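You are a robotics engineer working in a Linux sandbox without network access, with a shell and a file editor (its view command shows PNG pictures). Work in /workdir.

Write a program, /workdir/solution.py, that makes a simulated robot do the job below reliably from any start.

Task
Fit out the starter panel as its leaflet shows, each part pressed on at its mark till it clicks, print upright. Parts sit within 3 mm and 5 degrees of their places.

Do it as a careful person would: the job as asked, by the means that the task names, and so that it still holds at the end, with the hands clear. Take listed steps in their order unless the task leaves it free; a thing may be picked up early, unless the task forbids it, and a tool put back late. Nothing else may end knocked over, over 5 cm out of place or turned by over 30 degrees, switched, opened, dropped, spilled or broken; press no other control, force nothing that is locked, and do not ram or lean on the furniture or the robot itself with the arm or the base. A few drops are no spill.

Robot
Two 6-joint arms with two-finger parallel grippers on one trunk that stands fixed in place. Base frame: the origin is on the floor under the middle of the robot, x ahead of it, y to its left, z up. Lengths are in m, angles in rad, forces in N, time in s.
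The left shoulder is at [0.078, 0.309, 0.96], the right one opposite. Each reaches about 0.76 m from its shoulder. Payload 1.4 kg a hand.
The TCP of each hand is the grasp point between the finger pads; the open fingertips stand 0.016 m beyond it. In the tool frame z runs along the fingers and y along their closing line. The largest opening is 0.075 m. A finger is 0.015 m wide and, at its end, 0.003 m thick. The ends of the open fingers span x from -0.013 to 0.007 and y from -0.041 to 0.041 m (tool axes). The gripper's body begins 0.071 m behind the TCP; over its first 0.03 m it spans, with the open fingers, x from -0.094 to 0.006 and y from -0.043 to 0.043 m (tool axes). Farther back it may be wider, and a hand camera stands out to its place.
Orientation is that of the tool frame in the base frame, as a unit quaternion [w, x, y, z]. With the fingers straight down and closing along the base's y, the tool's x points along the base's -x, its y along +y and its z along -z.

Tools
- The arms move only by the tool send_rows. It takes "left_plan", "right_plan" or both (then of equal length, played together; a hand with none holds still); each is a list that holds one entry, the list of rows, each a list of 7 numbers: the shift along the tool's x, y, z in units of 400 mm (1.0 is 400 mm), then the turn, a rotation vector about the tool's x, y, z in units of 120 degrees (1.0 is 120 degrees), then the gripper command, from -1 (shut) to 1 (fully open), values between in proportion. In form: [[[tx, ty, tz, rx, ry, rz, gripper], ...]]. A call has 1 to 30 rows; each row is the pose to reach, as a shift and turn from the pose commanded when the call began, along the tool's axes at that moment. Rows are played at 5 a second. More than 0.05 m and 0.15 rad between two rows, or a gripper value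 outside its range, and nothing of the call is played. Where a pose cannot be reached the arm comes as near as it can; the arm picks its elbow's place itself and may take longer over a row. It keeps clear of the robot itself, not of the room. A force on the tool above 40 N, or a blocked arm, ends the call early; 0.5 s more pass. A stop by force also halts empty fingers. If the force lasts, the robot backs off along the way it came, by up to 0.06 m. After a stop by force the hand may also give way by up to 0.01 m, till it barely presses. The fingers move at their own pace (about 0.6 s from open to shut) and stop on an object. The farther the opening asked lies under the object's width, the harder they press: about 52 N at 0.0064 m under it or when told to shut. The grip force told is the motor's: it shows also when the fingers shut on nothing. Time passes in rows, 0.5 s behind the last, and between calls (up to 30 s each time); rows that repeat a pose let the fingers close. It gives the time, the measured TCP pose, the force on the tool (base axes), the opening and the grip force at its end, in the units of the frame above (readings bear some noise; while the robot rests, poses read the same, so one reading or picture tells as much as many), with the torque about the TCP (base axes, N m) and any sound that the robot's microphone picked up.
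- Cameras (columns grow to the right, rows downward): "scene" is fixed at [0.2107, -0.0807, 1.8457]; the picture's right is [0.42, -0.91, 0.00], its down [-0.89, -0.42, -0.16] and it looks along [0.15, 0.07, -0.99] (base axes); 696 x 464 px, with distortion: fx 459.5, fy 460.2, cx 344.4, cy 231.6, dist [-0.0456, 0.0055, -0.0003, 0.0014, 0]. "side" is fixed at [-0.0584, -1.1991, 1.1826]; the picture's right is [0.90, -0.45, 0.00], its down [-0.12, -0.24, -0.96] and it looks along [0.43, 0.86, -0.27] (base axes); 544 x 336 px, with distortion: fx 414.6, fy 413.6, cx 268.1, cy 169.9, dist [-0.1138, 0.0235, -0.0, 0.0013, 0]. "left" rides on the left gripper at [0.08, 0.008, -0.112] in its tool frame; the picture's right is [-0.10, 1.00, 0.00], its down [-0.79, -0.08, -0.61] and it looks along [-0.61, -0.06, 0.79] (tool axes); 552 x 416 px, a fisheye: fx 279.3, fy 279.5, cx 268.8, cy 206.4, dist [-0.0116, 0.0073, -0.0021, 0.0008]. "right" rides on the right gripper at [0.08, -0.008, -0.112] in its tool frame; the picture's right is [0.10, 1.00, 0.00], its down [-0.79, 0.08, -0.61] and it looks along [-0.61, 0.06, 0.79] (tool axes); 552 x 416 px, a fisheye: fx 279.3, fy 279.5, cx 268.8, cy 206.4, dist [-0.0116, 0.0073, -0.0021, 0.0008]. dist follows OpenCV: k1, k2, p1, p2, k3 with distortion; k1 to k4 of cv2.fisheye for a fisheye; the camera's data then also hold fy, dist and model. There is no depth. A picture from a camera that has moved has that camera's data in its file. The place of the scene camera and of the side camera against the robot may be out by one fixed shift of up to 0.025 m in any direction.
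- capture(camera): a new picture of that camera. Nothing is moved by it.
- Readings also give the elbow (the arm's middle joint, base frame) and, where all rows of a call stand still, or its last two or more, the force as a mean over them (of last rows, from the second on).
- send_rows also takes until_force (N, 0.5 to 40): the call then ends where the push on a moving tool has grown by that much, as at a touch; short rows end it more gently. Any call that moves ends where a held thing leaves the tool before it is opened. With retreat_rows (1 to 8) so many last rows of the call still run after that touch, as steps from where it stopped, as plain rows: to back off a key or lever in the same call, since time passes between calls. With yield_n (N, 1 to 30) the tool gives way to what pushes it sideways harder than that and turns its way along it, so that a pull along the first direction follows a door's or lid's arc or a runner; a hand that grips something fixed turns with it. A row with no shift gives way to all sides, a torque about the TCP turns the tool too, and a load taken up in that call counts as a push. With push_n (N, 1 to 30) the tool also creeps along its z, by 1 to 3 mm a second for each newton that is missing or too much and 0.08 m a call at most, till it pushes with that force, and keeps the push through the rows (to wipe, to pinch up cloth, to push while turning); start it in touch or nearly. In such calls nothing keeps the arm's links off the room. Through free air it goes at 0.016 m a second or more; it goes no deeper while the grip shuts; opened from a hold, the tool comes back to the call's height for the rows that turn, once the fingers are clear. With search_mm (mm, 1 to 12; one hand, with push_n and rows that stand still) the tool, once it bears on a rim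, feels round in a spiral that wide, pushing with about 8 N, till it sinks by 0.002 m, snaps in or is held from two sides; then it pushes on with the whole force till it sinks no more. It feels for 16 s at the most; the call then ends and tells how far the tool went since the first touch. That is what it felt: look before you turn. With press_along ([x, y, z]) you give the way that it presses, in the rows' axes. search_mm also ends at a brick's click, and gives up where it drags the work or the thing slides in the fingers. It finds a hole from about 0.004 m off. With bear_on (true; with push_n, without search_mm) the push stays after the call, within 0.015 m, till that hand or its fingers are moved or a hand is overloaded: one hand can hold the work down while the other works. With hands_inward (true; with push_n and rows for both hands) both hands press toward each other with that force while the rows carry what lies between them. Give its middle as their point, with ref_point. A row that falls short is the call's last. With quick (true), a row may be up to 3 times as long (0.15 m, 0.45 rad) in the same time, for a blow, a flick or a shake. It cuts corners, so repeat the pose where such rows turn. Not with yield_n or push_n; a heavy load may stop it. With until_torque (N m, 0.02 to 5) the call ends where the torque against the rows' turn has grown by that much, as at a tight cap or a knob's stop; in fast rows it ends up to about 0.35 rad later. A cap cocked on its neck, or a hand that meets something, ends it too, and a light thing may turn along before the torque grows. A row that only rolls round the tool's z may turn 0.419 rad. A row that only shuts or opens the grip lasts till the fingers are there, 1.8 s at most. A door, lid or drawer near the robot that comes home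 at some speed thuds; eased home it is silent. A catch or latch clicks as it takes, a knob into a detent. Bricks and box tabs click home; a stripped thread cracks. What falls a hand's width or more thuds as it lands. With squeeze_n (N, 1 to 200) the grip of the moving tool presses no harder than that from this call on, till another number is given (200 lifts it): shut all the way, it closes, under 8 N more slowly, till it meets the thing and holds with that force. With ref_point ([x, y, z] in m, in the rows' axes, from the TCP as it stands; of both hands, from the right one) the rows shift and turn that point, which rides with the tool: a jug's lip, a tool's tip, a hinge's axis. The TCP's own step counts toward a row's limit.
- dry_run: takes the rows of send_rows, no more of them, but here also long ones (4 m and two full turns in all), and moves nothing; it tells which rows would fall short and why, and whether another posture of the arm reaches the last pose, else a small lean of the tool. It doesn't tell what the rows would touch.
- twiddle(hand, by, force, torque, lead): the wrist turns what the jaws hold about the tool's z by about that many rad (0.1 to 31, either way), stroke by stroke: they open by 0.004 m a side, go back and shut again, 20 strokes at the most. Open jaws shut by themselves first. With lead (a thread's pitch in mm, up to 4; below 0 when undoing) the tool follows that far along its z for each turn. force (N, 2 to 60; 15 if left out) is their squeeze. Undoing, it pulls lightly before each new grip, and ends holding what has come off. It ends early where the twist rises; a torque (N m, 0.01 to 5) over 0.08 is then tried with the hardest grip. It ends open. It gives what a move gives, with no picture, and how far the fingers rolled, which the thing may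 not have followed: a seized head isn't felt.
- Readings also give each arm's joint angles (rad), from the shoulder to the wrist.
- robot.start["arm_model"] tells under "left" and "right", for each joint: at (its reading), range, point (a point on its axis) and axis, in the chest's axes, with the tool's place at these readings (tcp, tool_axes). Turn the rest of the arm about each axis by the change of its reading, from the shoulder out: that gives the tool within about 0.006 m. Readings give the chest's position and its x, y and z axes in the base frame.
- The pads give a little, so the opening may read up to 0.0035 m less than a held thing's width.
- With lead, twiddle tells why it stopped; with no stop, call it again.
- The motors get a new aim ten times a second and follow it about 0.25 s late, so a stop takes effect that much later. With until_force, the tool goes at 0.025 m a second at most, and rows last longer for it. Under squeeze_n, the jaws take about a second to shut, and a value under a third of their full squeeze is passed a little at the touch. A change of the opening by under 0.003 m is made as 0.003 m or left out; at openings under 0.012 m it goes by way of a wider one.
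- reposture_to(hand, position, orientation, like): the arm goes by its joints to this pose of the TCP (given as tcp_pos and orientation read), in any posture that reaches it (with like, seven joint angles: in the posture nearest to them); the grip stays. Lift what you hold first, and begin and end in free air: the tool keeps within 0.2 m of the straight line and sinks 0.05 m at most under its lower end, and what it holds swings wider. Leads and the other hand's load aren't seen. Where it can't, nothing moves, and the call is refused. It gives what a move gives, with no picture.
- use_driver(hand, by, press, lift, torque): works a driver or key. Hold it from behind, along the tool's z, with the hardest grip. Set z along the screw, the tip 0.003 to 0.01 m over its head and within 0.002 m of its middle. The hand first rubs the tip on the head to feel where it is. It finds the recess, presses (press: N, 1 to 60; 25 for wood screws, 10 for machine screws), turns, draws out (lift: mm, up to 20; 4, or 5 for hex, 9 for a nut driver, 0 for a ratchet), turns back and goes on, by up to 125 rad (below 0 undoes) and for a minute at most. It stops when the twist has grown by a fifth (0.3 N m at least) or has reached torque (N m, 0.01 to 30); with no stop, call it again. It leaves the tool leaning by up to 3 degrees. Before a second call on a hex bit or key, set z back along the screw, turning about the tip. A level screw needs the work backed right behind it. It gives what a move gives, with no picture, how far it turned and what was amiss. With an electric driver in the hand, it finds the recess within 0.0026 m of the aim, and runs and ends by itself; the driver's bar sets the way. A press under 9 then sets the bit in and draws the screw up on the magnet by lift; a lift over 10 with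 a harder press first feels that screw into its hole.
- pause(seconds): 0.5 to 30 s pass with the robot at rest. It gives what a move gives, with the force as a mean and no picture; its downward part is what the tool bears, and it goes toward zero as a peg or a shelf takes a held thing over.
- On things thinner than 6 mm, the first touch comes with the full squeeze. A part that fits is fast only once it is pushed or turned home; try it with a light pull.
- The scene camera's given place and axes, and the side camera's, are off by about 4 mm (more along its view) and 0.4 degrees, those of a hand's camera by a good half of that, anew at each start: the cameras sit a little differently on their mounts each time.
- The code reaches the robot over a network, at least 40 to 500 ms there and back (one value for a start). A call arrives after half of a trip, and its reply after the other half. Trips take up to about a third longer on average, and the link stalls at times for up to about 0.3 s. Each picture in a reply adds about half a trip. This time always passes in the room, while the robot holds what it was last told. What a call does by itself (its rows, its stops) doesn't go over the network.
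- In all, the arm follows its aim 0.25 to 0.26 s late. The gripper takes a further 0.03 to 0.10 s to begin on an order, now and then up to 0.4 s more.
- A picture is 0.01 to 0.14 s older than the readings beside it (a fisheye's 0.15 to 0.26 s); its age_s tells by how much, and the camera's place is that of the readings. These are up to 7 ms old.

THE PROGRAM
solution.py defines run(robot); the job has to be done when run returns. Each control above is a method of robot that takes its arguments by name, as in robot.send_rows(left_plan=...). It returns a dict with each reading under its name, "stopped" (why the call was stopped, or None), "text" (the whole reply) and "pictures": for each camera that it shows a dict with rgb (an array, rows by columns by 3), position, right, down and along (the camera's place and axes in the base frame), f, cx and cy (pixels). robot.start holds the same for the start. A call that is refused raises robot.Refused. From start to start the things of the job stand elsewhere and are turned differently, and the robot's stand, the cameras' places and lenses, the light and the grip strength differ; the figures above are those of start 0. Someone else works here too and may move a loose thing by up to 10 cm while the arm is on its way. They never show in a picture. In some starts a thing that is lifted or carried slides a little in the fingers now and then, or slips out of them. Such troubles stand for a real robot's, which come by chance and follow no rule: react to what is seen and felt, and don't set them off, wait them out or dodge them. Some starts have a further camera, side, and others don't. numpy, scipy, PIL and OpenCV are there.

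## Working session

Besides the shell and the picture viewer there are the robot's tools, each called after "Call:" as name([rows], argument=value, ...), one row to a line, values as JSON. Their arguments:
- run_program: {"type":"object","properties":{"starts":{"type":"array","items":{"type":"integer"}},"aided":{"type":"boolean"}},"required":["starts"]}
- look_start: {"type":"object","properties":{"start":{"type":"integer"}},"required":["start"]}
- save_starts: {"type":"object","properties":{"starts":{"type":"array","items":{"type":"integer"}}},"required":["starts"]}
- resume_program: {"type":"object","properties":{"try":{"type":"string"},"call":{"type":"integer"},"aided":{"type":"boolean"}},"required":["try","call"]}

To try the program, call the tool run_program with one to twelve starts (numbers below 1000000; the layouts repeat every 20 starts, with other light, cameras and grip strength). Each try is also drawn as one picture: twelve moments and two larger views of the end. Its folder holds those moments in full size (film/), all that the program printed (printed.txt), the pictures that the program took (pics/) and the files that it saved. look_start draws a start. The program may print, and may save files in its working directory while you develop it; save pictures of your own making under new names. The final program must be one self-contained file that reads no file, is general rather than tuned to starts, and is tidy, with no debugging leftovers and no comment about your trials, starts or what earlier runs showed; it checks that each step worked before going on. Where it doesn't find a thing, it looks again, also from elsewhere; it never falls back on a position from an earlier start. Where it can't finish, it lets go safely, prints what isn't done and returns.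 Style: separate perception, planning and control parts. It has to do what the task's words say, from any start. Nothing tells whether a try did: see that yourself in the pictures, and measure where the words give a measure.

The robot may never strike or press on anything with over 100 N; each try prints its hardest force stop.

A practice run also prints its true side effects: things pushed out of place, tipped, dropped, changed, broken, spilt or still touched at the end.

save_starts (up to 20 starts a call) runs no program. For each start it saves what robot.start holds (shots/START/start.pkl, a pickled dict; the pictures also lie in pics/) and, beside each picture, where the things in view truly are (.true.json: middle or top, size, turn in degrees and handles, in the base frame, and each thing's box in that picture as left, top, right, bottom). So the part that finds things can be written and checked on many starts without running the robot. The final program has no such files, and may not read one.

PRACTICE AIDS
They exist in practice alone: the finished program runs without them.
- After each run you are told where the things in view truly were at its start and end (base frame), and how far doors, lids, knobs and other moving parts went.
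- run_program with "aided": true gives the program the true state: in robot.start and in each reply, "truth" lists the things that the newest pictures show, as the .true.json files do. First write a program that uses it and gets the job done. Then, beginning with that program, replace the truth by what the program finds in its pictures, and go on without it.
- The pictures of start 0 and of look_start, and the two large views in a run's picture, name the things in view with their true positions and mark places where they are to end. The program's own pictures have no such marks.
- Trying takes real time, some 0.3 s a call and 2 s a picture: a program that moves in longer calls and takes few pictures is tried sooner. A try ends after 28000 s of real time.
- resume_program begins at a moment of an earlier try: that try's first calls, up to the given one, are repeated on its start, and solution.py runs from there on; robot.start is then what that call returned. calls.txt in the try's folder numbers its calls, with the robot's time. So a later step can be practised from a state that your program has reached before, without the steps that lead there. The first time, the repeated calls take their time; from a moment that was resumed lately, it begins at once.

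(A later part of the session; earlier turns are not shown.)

```bash
cd /workdir; cat dev/y0.py; cat dev/mk.sh; cat dev/build.sh; wc -l src/*; ls runs
```

```text
# ---- dev
import pickle,time,sys,builtins
np.set_printoptions(suppress=True,linewidth=200,precision=1)
cv2.setNumThreads(1)
OUT=open('out.txt','w'); LOGF=open('log.pkl','wb'); CUR={}; N=[0]; CELL=[None]; T0=time.time(); SB=[0]
CAP_MIN=55; CAP_CALLS=1500; CAP_SB=3; ONLY=None; GO_ON=True
class Cap(BaseException): pass
class Skip(BaseException): pass
def print(*a,file=None,**k):
    if file: builtins.print(*a,file=file,**k)
def variant():
    v=N[0]%2==0; note('   snug',v); return v
def flush():
    if CUR: pickle.dump(dict(CUR),LOGF); LOGF.flush(); CUR.clear()
def note(*a,end='\n',look=None,move=None,setback=0,**k):
    if a: print(*a,file=OUT,flush=True,end=end)
    CUR.update(k)
    if setback:
        SB[0]+=1
        if SB[0]>CAP_SB: raise Skip()
    if look:
        c,v=look; a=c.arm; CELL[0]=c
        CUR.update(T=v.T,tool=a.tool,q=a.q,drift=a.drift,gap=a.gap,torques=a.torques,match=v.match,parts=[(p.kind.name,p.T,p.seated,p.facing) for p in c.scene.parts],load=c.scene.parts.index(c.load) if c.load else None,leaflet=c.scene.leaflet and c.scene.leaflet.T,
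                   cal={h:(x.values,x.base,x.mount) for h,x in c.calibrations.items()})
        if c.scene.parts or v.match<.45: note('    #%d m%.2f e%.1f'%(N[0],v.match,1000*np.linalg.norm(apply(v.T,[0,0,.15])-apply(CUR['before'],[0,0,.15]))),end='')
    if move:
        s,m=move; s=[x is s for x in STEPS].index(True); CUR['step']=s
        note('STEP',s,m.part.kind.name,m.hold.hand,'press' if m.pressing else 'down','cost %.1f'%m.cost,'at',m.part.middle*1000,'up',m.part.T[2,:3],'z',(m.part.T@m.hold.reach)[:3,2],'pad',apply(m.hold.grasp,PAD)*1000,'y',m.hold.grasp[:3,1],'#',N[0],'cpu %.0f'%time.process_time(),'min %.0f'%((time.time()-T0)/60))
class Rec:
    def __init__(s,r): s.r=r; s.start=r.start; s.Refused=r.Refused
    def __getattr__(s,n):
        def f(**k):
            if N[0]>CAP_CALLS or time.time()-T0>60*CAP_MIN: raise Cap()
            flush(); N[0]+=1; rep=getattr(s.r,n)(**k); r=dict(rep); r.pop('text',0)
            if n=='capture':
                p=dict(r['pictures'][k['camera']]); p['rgb']=cv2.imencode('.jpg',np.asarray(p['rgb']),[1,97,cv2.IMWRITE_JPEG_SAMPLING_FACTOR,0x111111])[1]; r['pictures']=p
            CUR.update(n=N[0],kind=n,rep=r,cam=k.get('camera'),held=CELL[0] and CELL[0].load and CELL[0].load.kind.name,tq=CELL[0] and CELL[0].arm.torques)
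            odd={x:rep[x] for x in rep if x not in s.start and x!='truth' and 'mean' not in x and 'allow' not in x and 'stop' not in x}
            if n!='capture' and (odd or rep.get('stopped')): note('   !!',N[0],odd,rep.get('stopped'))
            return rep
        return f
def run(robot):
    import traceback
    CUR.update(n=0,kind='start',rep={k:v for k,v in robot.start.items() if k!='pictures'}); res=''
    try:
        cell=Workcell(Rec(robot)); cell.start_up(); note('MISSING',[k.name for k in cell.scene.missing])
        for i,step in enumerate(STEPS):
            if ONLY and i not in ONLY: continue
            if step.base and not any(p.kind is step.base.kind for p in cell.scene.fitted): continue
            SB[0]=0
            try: ok=do_step(cell,step)
            except Skip: ok=False
            except Exception:
                note(traceback.format_exc()); ok=False; res+='E'
                if res.count('E')>1: raise
            res+=('.' if not SB[0] else str(SB[0])) if ok else 'F'
            if not ok:
                note('FAILED',i)
                if not GO_ON: break
        cell.free_hand(); cell.park()
    except Cap: note('CAP'); res+=' cap'
    except Exception: note(traceback.format_exc()); res+=' exc'
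    finally: flush(); note('END calls',N[0],'cpu %.0f'%time.process_time()); builtins.print(res,N[0],'calls %.0f min'%((time.time()-T0)/60))
#!/bin/bash
cd /workdir; bash dev/build.sh; (echo "import os; os.environ['OPENBLAS_NUM_THREADS']='1'"; cat dev/lib.py; for f in "$@"; do cat dev/$f.py; done) > solution.py; python -m py_compile solution.py
#!/bin/bash
cd /workdir; cat src/[a-z]_*.py > dev/lib.py; (cat dev/lib.py; echo; echo "def note(*a,**k): pass") > dev/libn.py
    66 src/a_geometry.py
   132 src/b_shapes.py
   140 src/c_kit.py
   139 src/d_robot.py
   221 src/e_vision.py
   155 src/f_calibration.py
   265 src/g_finding.py
   102 src/g_scene.py
   207 src/h_planning.py
   245 src/i_regrasp.py
   196 src/k_arm.py
   374 src/l_skills.py
  2242 total
002_start0
003_start4
004_start13
004_start16
004_start4
005_start4
005_start6
005_start8
006_start4
006_start6
006_start8
007_start4
008_start4
009_start20
009_start21
009_start22
009_start23
009_start25
009_start27
009_start30
009_start32
009_start34
009_start37
010_start20
010_start22
010_start37
010_start4
011_start22
011_start4
012_start22
012_start4
013_start20
013_start22
013_start37
013_start4
```

```bash
cd /workdir; cat src/l_skills.py
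```

```text
# =============================================================================
# Control: looking, picking, setting down and pressing on
# =============================================================================

EMPTY_GAP = 3 * MM
DITHERS = np.array([(0, 0, 0), (-1, 0.4, 0), (1, -0.4, 0), (-0.5, -0.7, 0), (0.5, 0.7, 0)]) * MM


class Workcell:
    """Both arms and the scene.  One arm works at a time, while the other is parked."""

    def __init__(self, robot):
        self.robot, self.scene = robot, Scene()
        self.arms = {hand: Arm(robot, hand) for hand in HANDS}
        self.arm = self.arms["left"]
        self.load = self.hold = None
        self.suspects = []

    @property
    def foot(self):
        """The held part's origin in the tool frame."""
        return inverse(self.hold.grasp)[:3, 3]

    @property
    def calibrations(self):
        return {hand: arm.calibration for hand, arm in self.arms.items()}

    def planner(self):
        """A planner for the part in the hand."""
        return Planner(self.calibrations, self.scene.obstacles(self.load), self.load, self.hold)

    # ---- getting about

    def space(self, arm, wary=False):
        """What an arm has to keep clear of; `wary` adds all places where an unseen part may be."""
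        return Space(arm.calibration, self.scene.obstacles(self.load) + [UNSURVEYED] * wary)

    def use(self, hand):
        if self.arm is not self.arms[hand]:
            self.park()
            self.arm = self.arms[hand]
            self.arm.aim = None
        return self.arm

    def park(self):
        if np.abs(self.arm.q - PARKED).max() > 0.1:
            self.travel(PARKED)

    def travel(self, q, wary=False):
        arm = self.arm
        load = Body(self.load.shape, inverse(self.hold.grasp)) if self.load else None
        way = self.space(arm, wary).route(arm.q, q, max(arm.gap, arm.opening), load)
        if way is None:
            raise Setback(f"the {arm.hand} arm has no free way")
        arm.correction = pose()
        arm.follow(way, 0.7 if load else 1.0)

    def back_off(self):
        """Raise the hand a little, as far as the arm's reach and the robot's own body let it."""
        arm = self.arm
        q = np.array([arm.joints(shift(share * HOVER * way_out(arm.tool)) @ arm.tool) for share in (1, 0.7, 0.4)])
        free = (joint_slack(q) > 0) & (self.space(arm).spheres(q, arm.gap)[2] > -5 * MM)
        if free.any():
            arm.follow([q[free.argmax()]], 0.35)

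    # ---- looking

    def look(self):
        """A picture from the working hand, placed in the world."""
        arm, calibration = self.arm, self.arm.calibration
        arm.correction = pose()
        view = View(self.robot.capture(camera=arm.hand)["pictures"][arm.hand], arm.tool @ calibration.mount)
        view.block_hand(arm.tool, arm.gap)
        self.place_load()
        note(before=view.T)
        fit = self.scene.register(view, 2 * calibration.doubt(arm.q))
        if fit:
            calibration.learn(arm.q, arm.drift, view.T, fit.information)
        arm.correction = view.T @ inverse(calibration.mount) @ inverse(arm.tool)
        self.place_load()
        note(look=(self, view))
        return view

    def place_load(self):
        if self.load:
            self.load.T = self.arm.tool @ inverse(self.hold.grasp)

    def allow_shift(self, distance):
        for calibration in self.calibrations.values():
            calibration.loosen(distance)

    def look_at(self, point, distance, merit):
        """Look at a point from the viewpoint that a function of the readings and lines of sight rates best."""
        for extra in (0, 0.04, 0.08):
            q, sights = self.space(self.arm, True).viewpoints(np.array(point), distance + extra)
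            if len(q):
                self.arm.opening = FULL_GAP
                self.travel(q[merit(q, sights).argmax()], True)
                return [self.look()]
        return []

    def find_panel(self):
        """Park both arms and place the panel roughly, by the fixed camera."""
        mounts = {hand: inverse(arm.told) @ camera_pose(self.robot.start["pictures"][hand]) for hand, arm in self.arms.items()}
        for hand in HANDS:
            self.use(hand).follow([PARKED])
        picture = self.robot.capture(camera="scene")["pictures"]["scene"]
        base = inverse(pose(about(Z, -90), (0.45, 0, 0.74)))
        for search in ((0.25, np.arange(-0.1, 0.11, 0.05), range(-30, 31, 5), 12 * MM),
                       (0.03, np.arange(-0.04, 0.041, 0.01), range(-3, 4))):
            base = inverse(search_panel(View(picture, base @ camera_pose(picture)), *search)[1]) @ base
        for hand, arm in self.arms.items():
            arm.calibration = Calibration(arm.kinematics, base, mounts[hand])

    def calibrate(self, hand):
        """Look at the panel in postures as unlike each other as may be."""
        arm, postures, views = self.use(hand), [], []

        def merit(q, sights):
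            novelty = [np.linalg.norm((q - other) * (1, 1, 1, 1, 1, 0.6), axis=1) for other in postures]
            return -4 * sights[:, 2] + (np.min(novelty, 0) if postures else -0.3 * np.abs(q[:, 5]))

        for x, y, distance in ((0, 0, 0.36), (0.03, 0, 0.33)) + ((0.05, -0.03, 0.3),) * 3 + ((0.1, 0, 0.3),):
            views += self.look_at((arm.kinematics.sign * x, y, 0), distance, merit)
            postures.append(arm.q)
        return views

    def scan(self, hand, spots, distance=0.29):
        """Look down on each of these spots."""
        arm = self.use(hand)

        def merit(q, sights):
            return -6 * sights[:, 2] - 0.3 * np.abs(q - arm.q).max(1) - 0.5 * np.abs(arm.calibration.tool(q)[:, 0, 0])

        return [view for x, y in spots for view in self.look_at((x, y, 0), distance, merit)]

    def scan_side(self, hand):
        spots = [(0.18, 0.16), (0.19, 0.02), (0.19, -0.13), (0.29, -0.07), (0.29, 0.08), (0.38, 0.14), (0.39, 0), (0.38, -0.14)]
        return self.scan(hand, np.array(spots) * (self.arms[hand].kinematics.sign, 1))

    def start_up(self):
        """Find the panel, learn the arms' errors, and find the parts and the leaflet."""
        self.find_panel()
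        views = []
        for hand, calibration in self.calibrations.items():
            own = self.calibrate(hand) + self.scan_side(hand)
            calibration.fingertips = find_fingertips(own, calibration.mount)
            calibration.solve()
            views += own
        self.scene.revise(views, WHOLE_TABLE)
        self.scene.leaflet = find_leaflet(views)

    def search(self, point):
        """Look anew at the surroundings of a point, and at the whole table if a part stays missing."""
        note("  SEARCH", point * 1000, [k.name for k in self.scene.missing])
        ring = np.array([(0, 0), (0.06, 0.06), (0.06, -0.06), (-0.06, -0.06), (-0.06, 0.06)])
        hand = self.arm.hand if abs(point[0]) < 0.08 else HANDS[int(point[0] > 0)]
        views = self.scan(hand, point[:2] + ring, 0.27)
        self.scene.revise(views, point[:2] + np.outer(SIDES, (0.18, 0.18)), True)
        if self.scene.missing:
            views += self.scan(hand, 1.3 * ring + (0, -0.03)) + self.scan_side(hand) + self.scan_side(HANDS[hand == HANDS[0]])
            self.scene.revise(views, WHOLE_TABLE, True)

    def watch_load(self):
        """Look how the part lies in the hand, and where that is."""
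        view = self.look()
        if self.arm.gap < EMPTY_GAP or not self.scene.track_load(view, self.arm.tool, self.load):
            raise Setback(f"the {self.load.kind.name} doesn't show in the hand as it was taken")
        self.hold = self.hold._replace(grasp=inverse(self.load.T) @ self.arm.tool)
        note(held_T=self.load.T)
        return view

    def miss(self, T):
        """By what twist, about its own origin and in the world's axes, the held part misses a pose."""
        self.place_load()
        return to_twist(shift(-T[:3, 3]) @ self.load.T @ pose(T[:3, :3].T))

    # ---- handling

    def check_pick(self, part, hold):
        """Look whether a part, and those round it, are still where a hold can take it."""
        view, scene = self.look(), self.scene
        if not scene.confirm([view], part) and scene.shown(view, part) > 0.3:
            raise Setback(f"the {part.kind.name} isn't where it was")
        if not Planner(self.calibrations, scene.obstacles(part), part).allows(hold):
            raise Setback(f"the {part.kind.name} can't be taken that way after all")
        strays = [other for other in scene.strays(view, part.middle) if other not in self.suspects]
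        if strays:
            self.suspects += strays
            raise Setback(f"the {strays[0].kind.name} near the {part.kind.name} isn't where it was")

    def grasp(self, part, hold):
        """From above, bring the fingers round a part, clear of its shoulders till the last, and shut them."""
        arm = self.arm
        arm.steer(approach(part, hold, 14 * MM, SHOULDER_ROOM), 3 * MM)
        self.check_pick(part, hold)
        arm.steer(part.T @ hold.reach, 1.8 * MM)
        slide = to_twist(inverse(part.T @ hold.reach @ shift(PAD)) @ arm.tool @ shift(PAD)) * (1, 0, 1, 0, 1, 0)
        arm.grip(0)
        note("   gap %.1f of %.1f" % (arm.gap * 1000, hold.width * 1000))
        if abs(arm.gap - hold.width) > 4 * MM:
            raise Setback(f"the fingers didn't shut on the {part.kind.name} as they should")
        self.load, self.hold = part, hold._replace(grasp=hold.grasp @ shift(PAD) @ from_twist(slide) @ shift(-PAD))
        arm.burden, arm.clicked = part.kind.weight, False

    def pick(self, part, hold):
        arm = self.use(hold.hand)
        arm.opening = hold.opening
        self.travel(arm.calibration.joints(approach(part, hold, HOVER, SHOULDER_ROOM)))
        self.check_pick(part, hold)
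        try:
            self.grasp(part, hold)
        except Setback:
            part.fumbled.append(hold.reach)
            arm.grip(hold.opening)
            raise
        finally:
            self.back_off()
        self.watch_load()

    def bring(self, T, tolerance, weights=PLAIN_WEIGHTS, rounds=1):
        """Steer the held part to a nearby pose, and look whether it is there."""
        for _ in range(rounds):
            self.arm.steer(T @ self.hold.grasp, 0.8 * tolerance, self.foot, weights)
            self.look()
            note("   at", self.miss(T) * 1000, "%.1f" % (np.linalg.norm(weights @ self.miss(T)) * 1000), held_T=self.load.T)
            if np.linalg.norm(weights @ self.miss(T)) < tolerance:
                break

    def let_go(self):
        self.arm.burden = 0.0
        self.arm.grip(self.arm.gap + JAW_ROOM)
        self.load.seated, self.load, self.hold = self.arm.clicked, None, None
        self.back_off()

    def set_down(self, T):
        arm, part = self.arm, self.load
        self.travel(arm.calibration.joints(shift(HOVER * Z) @ T @ self.hold.grasp))
        with contextlib.suppress(Setback):
            self.bring(shift(7 * MM * Z) @ T, 3 * MM, rounds=2)
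        arm.lower(self.foot, part.corners[:, 2].min() - BOARD_Z)
        arm.press(self.foot, -3 * Z)
        self.place_load()
        self.let_go()
        if not self.scene.confirm([self.look()], part):
            raise Setback(f"the {part.kind.name} didn't stay as it was set down")

    def enter(self, goal, rim, leeway):
        """Line the held part up just over the rim of its seat, lower it, and feel for the place where it catches."""
        jacobian, size = self.arm.jacobian(self.foot), self.load.shape.size
        slant = 2.5 * MM * jacobian[:3, 1] / jacobian[2, 1]
        slant[0] = max(slant[0], 0.2 * MM - leeway)
        weights = sliding_weights(jacobian, 0.25, (0.02, 0.04, max(0.025, size[0] / 2)))
        self.bring(shift(rim * Z + slant) @ goal, 0.75 * MM, weights, rounds=3)
        self.arm.lower(self.foot, self.miss(goal)[2] - rim + 3.5 * MM)
        note("   low", self.miss(goal) * 1000)
        self.arm.stir(self.foot, -self.miss(goal)[:2])

    def press_home(self, seat):
        """Press harder and harder, leaning a little towards the middle of the seat, till the part clicks or strays."""
        lean = np.clip(-1500 * self.miss(seat)[:2], -2, 2)
        for force in np.linspace(12, HARDEST_PRESS, 4):
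            note("   F%.0f" % force, self.miss(seat) * 1000)
            if self.arm.clicked or np.abs(self.miss(seat)[:2]).max() > 4.5 * MM:
                break
            self.arm.press(self.foot, np.r_[lean, -force])

    def press_on(self, step, seat):
        arm, part = self.arm, self.load
        over = shift(10 * MM * X + HOVER * Z) @ seat
        self.travel(arm.calibration.joints(over @ self.hold.grasp))
        for dither in DITHERS:
            view = self.watch_load()
            if not self.planner().can_press(seat):
                raise Setback(f"the {part.kind.name} has slid in the fingers")
            for base in self.scene.fitted:
                if step.base and base.kind is step.base.kind:
                    self.scene.confirm([view], base, 0.3)
            goal, leeway = plan_seat(self.scene, step, seat)
            note("   goal", to_twist(inverse(seat) @ goal) * 1000, "leeway %.1f" % (leeway * 1000), goal=(goal, step.rim))
            self.bring(shift(4 * MM * X + (step.rim + 8 * MM) * Z) @ goal, 3 * MM)
            self.enter(shift(dither) @ goal, step.rim, leeway)
            self.press_home(goal if step.base else seat)
            if arm.clicked:
                break
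            arm.follow([arm.joints(over @ self.hold.grasp)], 0.35)
            if arm.clicked:
                break
        else:
            raise Setback(f"the {part.kind.name} didn't click")
        note("   click at", arm.torques @ np.linalg.pinv(arm.jacobian(self.foot)[:3]))
        part.T = goal
        self.let_go()
        if not part.seated:
            raise Setback(f"the {part.kind.name} came off again")
        self.scene.confirm([self.look()], part)
        note("   SEATED", part.kind.name, to_twist(shift(-seat[:3, 3]) @ part.T @ pose(seat[:3, :3].T)) * 1000)

    def carry_out(self, move, step):
        """Pick a part up and take it where it goes best as it really lies in the hand."""
        self.allow_shift(0.7 * MM)
        self.pick(move.part, move.hold)
        due = move.part.kind is step.kind and move.part.print_known
        move = self.planner().towards(step.seat) if due else self.planner().aside()
        note("   then", move.pressing, "%.1f" % move.cost, move.destination[:3, 3] * 1000, "z", (move.destination @ self.hold.grasp)[:3, 2])
        if np.isinf(move.cost):
            raise Setback(f"the {move.part.kind.name} lies badly in the hand")
        if move.pressing:
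            self.press_on(step, move.destination)
        else:
            self.set_down(move.destination)

    def free_hand(self):
        """Let go of a part that has clicked, set any other down, or look for it if the hand has lost it."""
        if not self.load:
            return
        self.arm.grip(0)
        if self.arm.clicked:
            self.let_go()
        elif self.arm.gap < EMPTY_GAP:
            self.scene.parts.remove(self.load)
            self.load, self.hold, self.arm.burden = None, None, 0.0
            self.back_off()
            self.search(self.arm.tool[:3, 3])
        else:
            self.back_off()
            with contextlib.suppress(Setback):
                self.watch_load()
            self.set_down(self.planner().aside().destination)


# =============================================================================
# The job
# =============================================================================

def do_step(cell, step, attempts=12):
    """Fit one part of the leaflet; tells whether it is on."""
    scene, before = cell.scene, len(cell.scene.fitted)
    spared, doubtful = [], None
    for _ in range(attempts):
        move = None
        try:
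            cell.free_hand()
            if len(scene.fitted) > before:
                break
            if doubtful is not None or not any(part.kind is step.kind for part in scene.loose):
                cell.search(np.zeros(3) if doubtful is None else doubtful)
                doubtful = None
            if not any(part.kind is step.kind for part in scene.loose):
                break
            move = plan_step(cell.calibrations, scene, step, spared)
            if move is None:
                break
            note(move=(step, move))
            spared.append(move.part)
            cell.carry_out(move, step)
        except Setback as setback:
            print(f"Fitting the {step.kind.name}: {setback}.")
            note("  SETBACK", setback, setback=1)
            cell.allow_shift(3 * MM)
            if move and not cell.load:
                doubtful = move.part.middle
    return len(scene.fitted) > before


def run(robot):
    cell = Workcell(robot)
    cell.start_up()
    for step in STEPS:
        if not do_step(cell, step):
            break
    cell.park()
```

```bash
cd /workdir; sed -i 's/CAP_MIN=55; CAP_CALLS=1500/CAP_MIN=90; CAP_CALLS=1800/' dev/y0.py; bash dev/mk.sh y0; cp -r src old/src_014; cat src/k_arm.py; cat src/c_kit.py; df -h /workdir | tail -1
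```

```text
# =============================================================================
# Control: one arm, steered by its joints
# =============================================================================

class Setback(Exception):
    """A step went wrong in a way that a fresh look and another attempt may mend."""


class Lag:
    """How far ahead of the soft, sticky joints their aims have to be; learnt from moves through free air.

    The unknowns, six of each: the joints' friction, their droop, and an offset of the commanded pose."""

    FRICTION = np.array([3.5, 5.5, 7, 9.5, 10.5, 11]) * 0.001
    SIGMA = np.r_[0.3 * FRICTION, [0.003] * 6, [0.7 * MM] * 3, [0.002] * 3]
    FRICTION_BY_LOAD = np.array([0.1, 0.125, 0.1, 0.08, 0.11, 0.1])
    DROOP_BY_WEIGHT = np.array([0, 0.03, 0, 0, 0.06, 0])

    def __init__(self, kinematics):
        self.kinematics = kinematics
        self.values, self.covariance = np.r_[self.FRICTION, np.zeros(12)], np.diag(self.SIGMA ** 2)

    def _slopes(self, q, direction):
        return np.c_[np.diag(direction), np.eye(6), np.linalg.pinv(self.kinematics.jacobian(q, PAD))]

    def lead(self, q, direction, torques):
        """For joints to move in these directions (0: to rest easy) while they put these torques on a load."""
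        weight = self.kinematics.weight_torques(q)
        effort = torques - self.DROOP_BY_WEIGHT * weight + direction * self.FRICTION_BY_LOAD * np.abs(weight - torques)
        return self._slopes(q, direction) @ self.values + effort / JOINT_STIFFNESS

    def learn(self, q, direction, surprise):
        slopes, surprise = self._slopes(q, direction)[direction != 0], surprise[direction != 0]
        noise = (slopes[:, 12:] * self.SIGMA[12:] ** 2) @ slopes[:, 12:].T + 0.0015 ** 2 * np.eye(len(slopes))
        self.covariance += np.diag((0.07 * self.SIGMA) ** 2)
        spread = slopes @ self.covariance @ slopes.T
        misfit = surprise @ np.linalg.solve(spread + noise, surprise)
        gain = self.covariance @ slopes.T @ np.linalg.inv(spread + noise * max(misfit / 12, 1) ** 2)
        self.values += gain @ surprise
        self.covariance -= gain @ slopes @ self.covariance


class Arm:
    """Sends rows that make the joints follow given angles."""

    REST = np.zeros(6)

    def __init__(self, robot, hand):
        self.robot, self.hand = robot, hand
        self.kinematics = Kinematics(hand)
        self.lag, self.calibration, self.correction = Lag(self.kinematics), None, pose()
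        self.q, self.drift, self.torques = np.zeros((3, 6))
        self.aim, self.opening, self.burden, self.clicked = None, FULL_GAP, 0.0, False
        self.read(robot.start)

    def read(self, reply):
        """Take in a reply.  The joints read in coarse steps; the places of the tool and the elbow refine them."""
        w, *xyz = reply[self.hand + "_orientation"]
        self.told = pose(Rotation.from_quat([*xyz, w]).as_matrix(), reply[self.hand + "_tcp_pos"])
        q = self.kinematics.refine(np.delete(reply[self.hand + "_joint angles"], 2), self.told[:3, 3], reply[self.hand + "_elbow"])
        self.drift = np.clip(self.drift + (q - self.q) / 0.002, -1, 1)
        self.q, self.gap = q, reply[self.hand + "_finger_gap"]
        for sound in re.findall("snap|click|pop", str(reply.get("heard"))):
            self.clicked = sound != "pop"

    @property
    def tool(self):
        """The tool's pose in the world, as corrected by the last picture."""
        return self.correction @ self.calibration.tool(self.q, self.drift, self.torques)

    @property
    def centred(self):
        """The readings with each joint in the middle of its play."""
        return self.q - self._play(self.q, self.drift)

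    def joints(self, tool):
        return self.calibration.joints(inverse(self.correction) @ tool)

    def jacobian(self, point):
        return self.calibration.jacobian(self.q, point)

    def _play(self, q, direction):
        return self.calibration.true_angles(q) - self.calibration.true_angles(q, direction) if self.calibration else 0

    def _aim(self, q, direction):
        lifting = self.burden * self.kinematics.jacobian(q, PAD)[2]
        return q + self._play(q, direction) + self.lag.lead(q, direction, self.torques + lifting)

    def _resume(self):
        """Command the pose that the arm has, so that rows count from a known pose again."""
        self.aim, T = self.q, self.kinematics.forward(self.q)
        x, y, z, w = Rotation.from_matrix(T[:3, :3]).as_quat().tolist()
        with contextlib.suppress(self.robot.Refused):
            self.read(self.robot.reposture_to(hand=self.hand, position=T[:3, 3].tolist(), orientation=[w, x, y, z],
                                              like=np.insert(self.q, 2, 0).tolist()))

    def _send(self, aims, pace=1.0):
        """Lead the joints' aims through these angles, at that share of the top speed."""
        if self.aim is None:
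            self._resume()
        steps, last = [], self.aim
        for aim in np.clip(aims, JOINT_LOW + 0.003, JOINT_HIGH - 0.003):
            poses = self.kinematics.forward(np.linspace(last, aim, 9))
            moves = np.linalg.inv(poses[:-1]) @ poses[1:]
            size = max(np.linalg.norm(moves[:, :3, 3], axis=1).max() / 0.046,
                       np.linalg.norm(rotvec(moves[:, :3, :3]), axis=1).max() / 0.135)
            steps += list(np.linspace(last, aim, int(8 * size / pace) + 2)[1:])
            last = aim
        for first in range(0, len(steps), 20):
            chunk = steps[first:first + 20]
            moves = inverse(self.kinematics.forward(self.aim)) @ self.kinematics.forward(chunk)
            rows = np.c_[moves[:, :3, 3] / 0.4, rotvec(moves[:, :3, :3]) / np.radians(120),
                         np.full(len(chunk), np.clip(2 * self.opening / FULL_GAP - 1, -1, 1))]
            try:
                reply = self.robot.send_rows(**{self.hand + "_plan": [rows.tolist()]})
            except self.robot.Refused as refusal:
                raise Setback(f"the {self.hand} arm refused a move: {refusal}") from None
            self.read(reply)
            self.aim = chunk[-1]
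            if reply["stopped"] or any("out of reach" in key for key in reply):
                self.aim, self.torques = None, self.REST
                raise Setback(f"the {self.hand} arm fell short: {reply['stopped'] or 'out of reach'}")

    def follow(self, waypoints, pace=1.0):
        """Move through free air along these readings."""
        self.torques = self.REST
        aims, last = [], self.centred
        for q in waypoints:
            travel = q - last
            direction = np.clip(travel / 0.004, -1, 1)
            under_way = last + travel * min(0.03 / (np.abs(travel).max() + 1e-9), 0.3)
            aims += [self._aim(under_way, direction), self._aim(q, direction)]
            last = q
        self._send(aims + aims[-1:] * 2, pace)
        note(follow=(self.hand, last - travel, last, self.aim, self.q))
        note("f%.1f" % (apart(self.kinematics.forward(last), self.kinematics.forward(self.centred))[0] * 1000), end=" ")
        if np.abs(travel).max() > 0.2:
            self.lag.learn(last, direction * (np.abs(travel) > 0.015), last - self.centred)

    def _step(self, step, urge=0.0, pace=1.0):
        """Move some joints a little, with an extra urge against sticking, while the others rest."""
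        before = self.centred
        self._send([self._aim(before + step + urge * np.sign(step), np.sign(step))] * 2, pace)
        note(nudge=(self.hand, before, before + step, self.aim, self.centred))
        return (self.centred - before) * np.sign(step) < 0.4 * np.abs(step)

    def steer(self, tool, tolerance, point=PAD, weights=PLAIN_WEIGHTS):
        """Go slowly to a nearby pose, till a point of the tool frame misses its place by a weighted twist this small."""
        q, urge = self.joints(tool), np.zeros(6)
        if self.torques.any() or np.linalg.norm(PLAIN_WEIGHTS @ self.jacobian(point) @ (q - self.centred)) > 6 * MM:
            self.follow([q], 0.35)
        for _ in range(6):
            jacobian = weights @ self.jacobian(point)
            error = jacobian @ (q - self.centred)
            step = plan_nudge(jacobian, error)
            note("%.1f" % (np.linalg.norm(error) * 1000), end=" ")
            if np.linalg.norm(error) < tolerance or not step.any() or urge.max() > 0.007:
                break
            urge += 0.0025 * self._step(step, urge)
        if np.linalg.norm(jacobian @ (q - self.centred)) > 5 * MM:
            raise Setback(f"something is in the way of the {self.hand} hand")

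    def lower(self, point, height):
        """Lower a point of the tool frame by the shoulder alone, so that its way there is certain."""
        step = SHOULDER * max(height / -self.jacobian(point)[2, 1], LEAST_STEPS[1])
        if self._step(step).any():
            self._step(step, 0.005)

    def stir(self, point, offset):
        """Urge a point of the tool frame round a place beside it in a widening spiral, so lightly that anything stops it."""
        spiral = np.r_[np.linspace(0, 1, 37), 0.6, 0.2, 0] * np.exp(6j * np.pi * np.minimum(np.arange(40) / 36, 1))
        jacobian = self.jacobian(point)[:2]
        compliance = jacobian * LIGHT_JOINTS / JOINT_STIFFNESS
        forces = 1.3 * np.c_[spiral.real, spiral.imag] + np.clip(np.linalg.solve(compliance @ jacobian.T, offset), -1, 1)
        steps = forces @ compliance
        self._send([self._aim(self.centred + step, np.sign(change)) for step, change in zip(steps, np.diff(steps, axis=0, prepend=0))])

    def press(self, point, force):
        """Bear on what a point of the tool frame rests on with this force (world axes).  The shoulder takes up the arm's give."""
        jacobian = self.jacobian(point)
        before = self.calibration.true_angles(self.q, self.drift, self.torques)
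        self.torques = force @ jacobian[:3]
        give = jacobian[2] @ (self.calibration.true_angles(self.q, self.drift, self.torques) - before)
        self._step(SHOULDER * (max(give, 0) / -jacobian[2, 1] + 0.002), pace=0.3)

    def relax(self):
        self.torques = self.REST
        self._step(self.REST, pace=0.3)

    def grip(self, opening):
        if self.torques.any():
            self.relax()
        self.opening = opening
        self._send([self._aim(self.centred, self.REST)] * 5)


# =============================================================================
# The kit.  The world frame is the panel's: the origin in the middle of the plate's
# face, x to the right along the rails, y towards the leaflet, z up.  A part's frame
# is the same when it sits upright, with the origin under its middle.
# =============================================================================

RAIL_Y, RAIL_SEAT, FIXED_STOP = 72, 0.4, (-94.4, -84.8)
BOARD_Z, TABLE_Z = -7.8 * MM, -16.8 * MM
SIDES = (-1, 1)


class Kind:
    """A kind of part; a symmetric one has no print and is the same when turned half round about its z."""

    def __init__(self, name, solids, patches=(), words=()):
        self.name, self.shape, self.symmetric = name, Shape(solids, patches), not words
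        self.printed = Shape(solids, list(patches) + list(words))
        self.weight = 12500 * sum(np.diff(bounds, axis=0).prod() for _, bounds in solids)


class Part(Body):
    """One part.  `facing` sums up the evidence that its pose has the print the right way round;
    `fumbled` lists the tool poses, in its frame, in which picking it has failed."""

    def __init__(self, kind, T):
        super().__init__(kind.shape, T)
        self.kind, self.facing, self.seated, self.fumbled = kind, 0.0, False, []

    @property
    def print_known(self):
        return self.kind.symmetric or self.facing > 2


def rail_body(paint, width, length, height):
    """A housing on two feet that straddle the rail."""
    return [box(paint, width, length, (6.5, height))] + [
        box(paint, width, (side * 18, side * length / 2), (0, 6.5)) for side in SIDES]


def wire_holes(places, length, height, size):
    return [box("ink", around(x, size), (side * length / 2, side * (length / 2 - 1)), around(height, size))
            for x in places for side in SIDES]


def breaker(name, poles, toggle):
    width = 17.65 * len(poles)
    return Kind(name,
                rail_body("white", width, 80, 46) + [
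                    box("white", width, 44.6, (46, 67.2)), box(toggle, width - 5.3, (-14.9, -7.3), (67.2, 73.8))],
                wire_holes(poles, 80, 34.5, 7.5) + [box("black", around(x, 10), (-17, 0.9), (66, 67.2)) for x in poles],
                [box("grey", 13, (12.5, 16), (66, 67.2))])


def terminal(paint, label):
    return Kind(paint + " terminal", rail_body(paint, 11.8, 49.8, 35.8) + [box(paint, 11.8, 17.8, (35.8, 42.1))],
                [box(label, 9.6, 12.6, (41, 42.1))])


WIDE_BREAKER = breaker("wide breaker", (-17.7, 0, 17.7), "red")
NARROW_BREAKER = breaker("narrow breaker", (0,), "black")
TIMER = Kind("timer",
             rail_body("navy", 21.8, 80, 45.8) + [
                 box("navy", 21.8, 44.6, (45.8, 66.9)), box("white", 13.5, around(7.5, 13), (66.9, 70.2))],
             wire_holes((-5, 5), 80, 36, 6), [box("grey", 17, (-14.5, -10), (66, 66.9))])
CONTACTOR = Kind("contactor",
                 rail_body("black", 44.8, 76, 29.9) + [
                     box("light", 44.8, 76, (29.9, 53.9)), box("light", 44.8, 45.9, (53.9, 74)),
                     box("blue", 24, 17.5, (74, 78.8))],
                 wire_holes((-16.6, -5.5, 5.5, 16.6), 76, 43, 6),
                 [box("slate", around(x, 7), (16, 20.3), (73, 74)) for x in (-15.4, -5.1, 5.1, 15.4)]
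                 + [box("slate", x, (-18.8, -14.3), (73, 74)) for x in ((-16, 4), (6, 9), (11.3, 15.8))])
OVERLOAD = Kind("overload relay",
                rail_body("slate", 44.8, 72, 47.7) + [
                    box("light", 44.8, 42, (47.7, 70)), box("blue", around(-11, 12), around(3, 12), (70, 72.8)),
                    box("red", around(6.7, 7), around(7.6, 7), (70, 72.8)),
                    box("blue", around(15.4, 7), around(7.6, 7), (70, 72.8))],
                words=[box("slate", 33, (-14.5, -10.5), (69, 70))])
SOCKET = Kind("relay socket", rail_body("black", 26.9, 58, 19.8) + [box("black", 26.9, 32, (19.8, 29.9))],
              [box("slot", around(side * 6.5, 2.6), 21, (29, 29.9)) for side in SIDES])
CONTACT_BLOCK = Kind("contact block", [box("black", 43.9, 46, (0, 23.8)), box("black", 43.9, 19.8, (23.8, 32.3))],
                     [box("white", 35, 12.7, (31, 32.3))])
RELAY = Kind("orange relay", [box("orange", 20.4, 26.6, (9.9, 41)), box("black", 20.4, 26.6, (6.2, 9.9))] + [
    box("unknown", around(side * 6.2, 1), 20, (0, 6.2)) for side in SIDES])
GREY_TERMINAL, BLUE_TERMINAL = terminal("grey", "white"), terminal("blue", "white")
GREEN_TERMINAL = terminal("green", "yellow")
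END_STOP = Kind("end stop", rail_body("black", 9.5, 47.8, 32.4))
COVER = Kind("duct cover", [box("duct", 190, 29.6, (8.4, 10))] + [
    box("duct", 190, (side * 12.8, side * 14.8), (0, 8.4)) for side in SIDES])


# A step of the leaflet: the part's kind and place, the height over that place at which it meets the rim of
# what it goes on, and the earlier step whose part that is, if any.
Step = collections.namedtuple("Step", "kind seat rim base")


def rail_steps(y, *places):
    return [Step(kind, shift(np.array([x, y, RAIL_SEAT]) * MM), 6.9 * MM, None) for kind, x in places]


def step_on(base_kind, kind, height, rim):
    base = next(step for step in STEPS if step.kind is base_kind)
    return Step(kind, base.seat @ shift(height * MM * Z), rim * MM, base)


STEPS = rail_steps(RAIL_Y, (WIDE_BREAKER, -57.8), (NARROW_BREAKER, -22.0), (NARROW_BREAKER, -3.8), (TIMER, 16.7),
                   (SOCKET, 41.8), (END_STOP, 60.7))
STEPS += rail_steps(-RAIL_Y, (CONTACTOR, -61.8), (OVERLOAD, -16.2), (GREY_TERMINAL, 12.9), (GREY_TERMINAL, 25.5),
                    (GREY_TERMINAL, 38.1), (BLUE_TERMINAL, 50.7), (GREEN_TERMINAL, 63.3), (END_STOP, 74.6))
STEPS += [step_on(CONTACTOR, CONTACT_BLOCK, 74, 4.8), step_on(SOCKET, RELAY, 23.8, 6.1),
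          Step(COVER, shift(21.6 * MM * Z), 8.4 * MM, None)]

MARKS = {1: (-84.1, -31.1, -13.0, 5.3, 28.0, 55.6, 65.6), -1: (-84.0, -38.9, 6.7, 19.4, 31.9, 44.5, 57.2, 69.6, 79.7)}


def panel_shape():
    """The plate with its printed marks, two rails with their fixed stops, and the toothed duct."""
    solids = [box("steel", 219, 251.2, (-3, 0)), box("slate", 190, 24.6, (0, 1.5))]
    patches, lines = [], []
    for side in SIDES:
        y, marks = side * RAIL_Y, MARKS[side]
        solids += [box("steel", 200, around(y, 26.4), (0, 0.9)), box("black", FIXED_STOP, around(y, 47.5), (1, 33.2)),
                   box("slate", 190, (side * 11, side * 12.3), (0, 6.5)),
                   box("unknown", 190, (side * 11, side * 12.3), (6.5, 30))]
        patches += [box("ink", around(-62.1 + 25 * k, 13.7), around(y, 5), (0.5, 0.9)) for k in range(6)]
        for edge in SIDES:
            solids += [box("steel", 200, (y + edge * 12.4, y + edge * 13.2), (0, 6.3)),
                       box("steel", 200, (y + edge * 12.4, y + edge * 17.3), (6.3, 7.3))]
            lines += [((marks[0], y + edge * 41.7, 0), (marks[-1], y + edge * 41.7, 0))]
            lines += [((x, y + edge * 20, 0), (x, y + edge * 40, 0)) for x in marks]
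    return Shape(solids, patches, lines, spacing=5 * MM)


PANEL = Body(panel_shape(), pose())
BOARD = Body(Shape([box("wood", 740, (-195, 135), (-16.8, -7.8))], spacing=12 * MM), pose())
TABLE = Body(Shape([box("table", 3000, 3000, (-60, -16.8))], spacing=1), pose())
LEAFLET = Shape([box("paper", 420, (0, 2), (0, 297)), box("unknown", 330, (2, 110), (0, 200))], spacing=12 * MM)
HALF_TURN = pose(about(Z, 180))
ATTITUDES = [np.eye(3)] + [about(axis, angle) for axis in (Y, X) for angle in (90, -90)] + [about(X, 180)]
/dev/vda        252G  4.9G   77G   6% /
```

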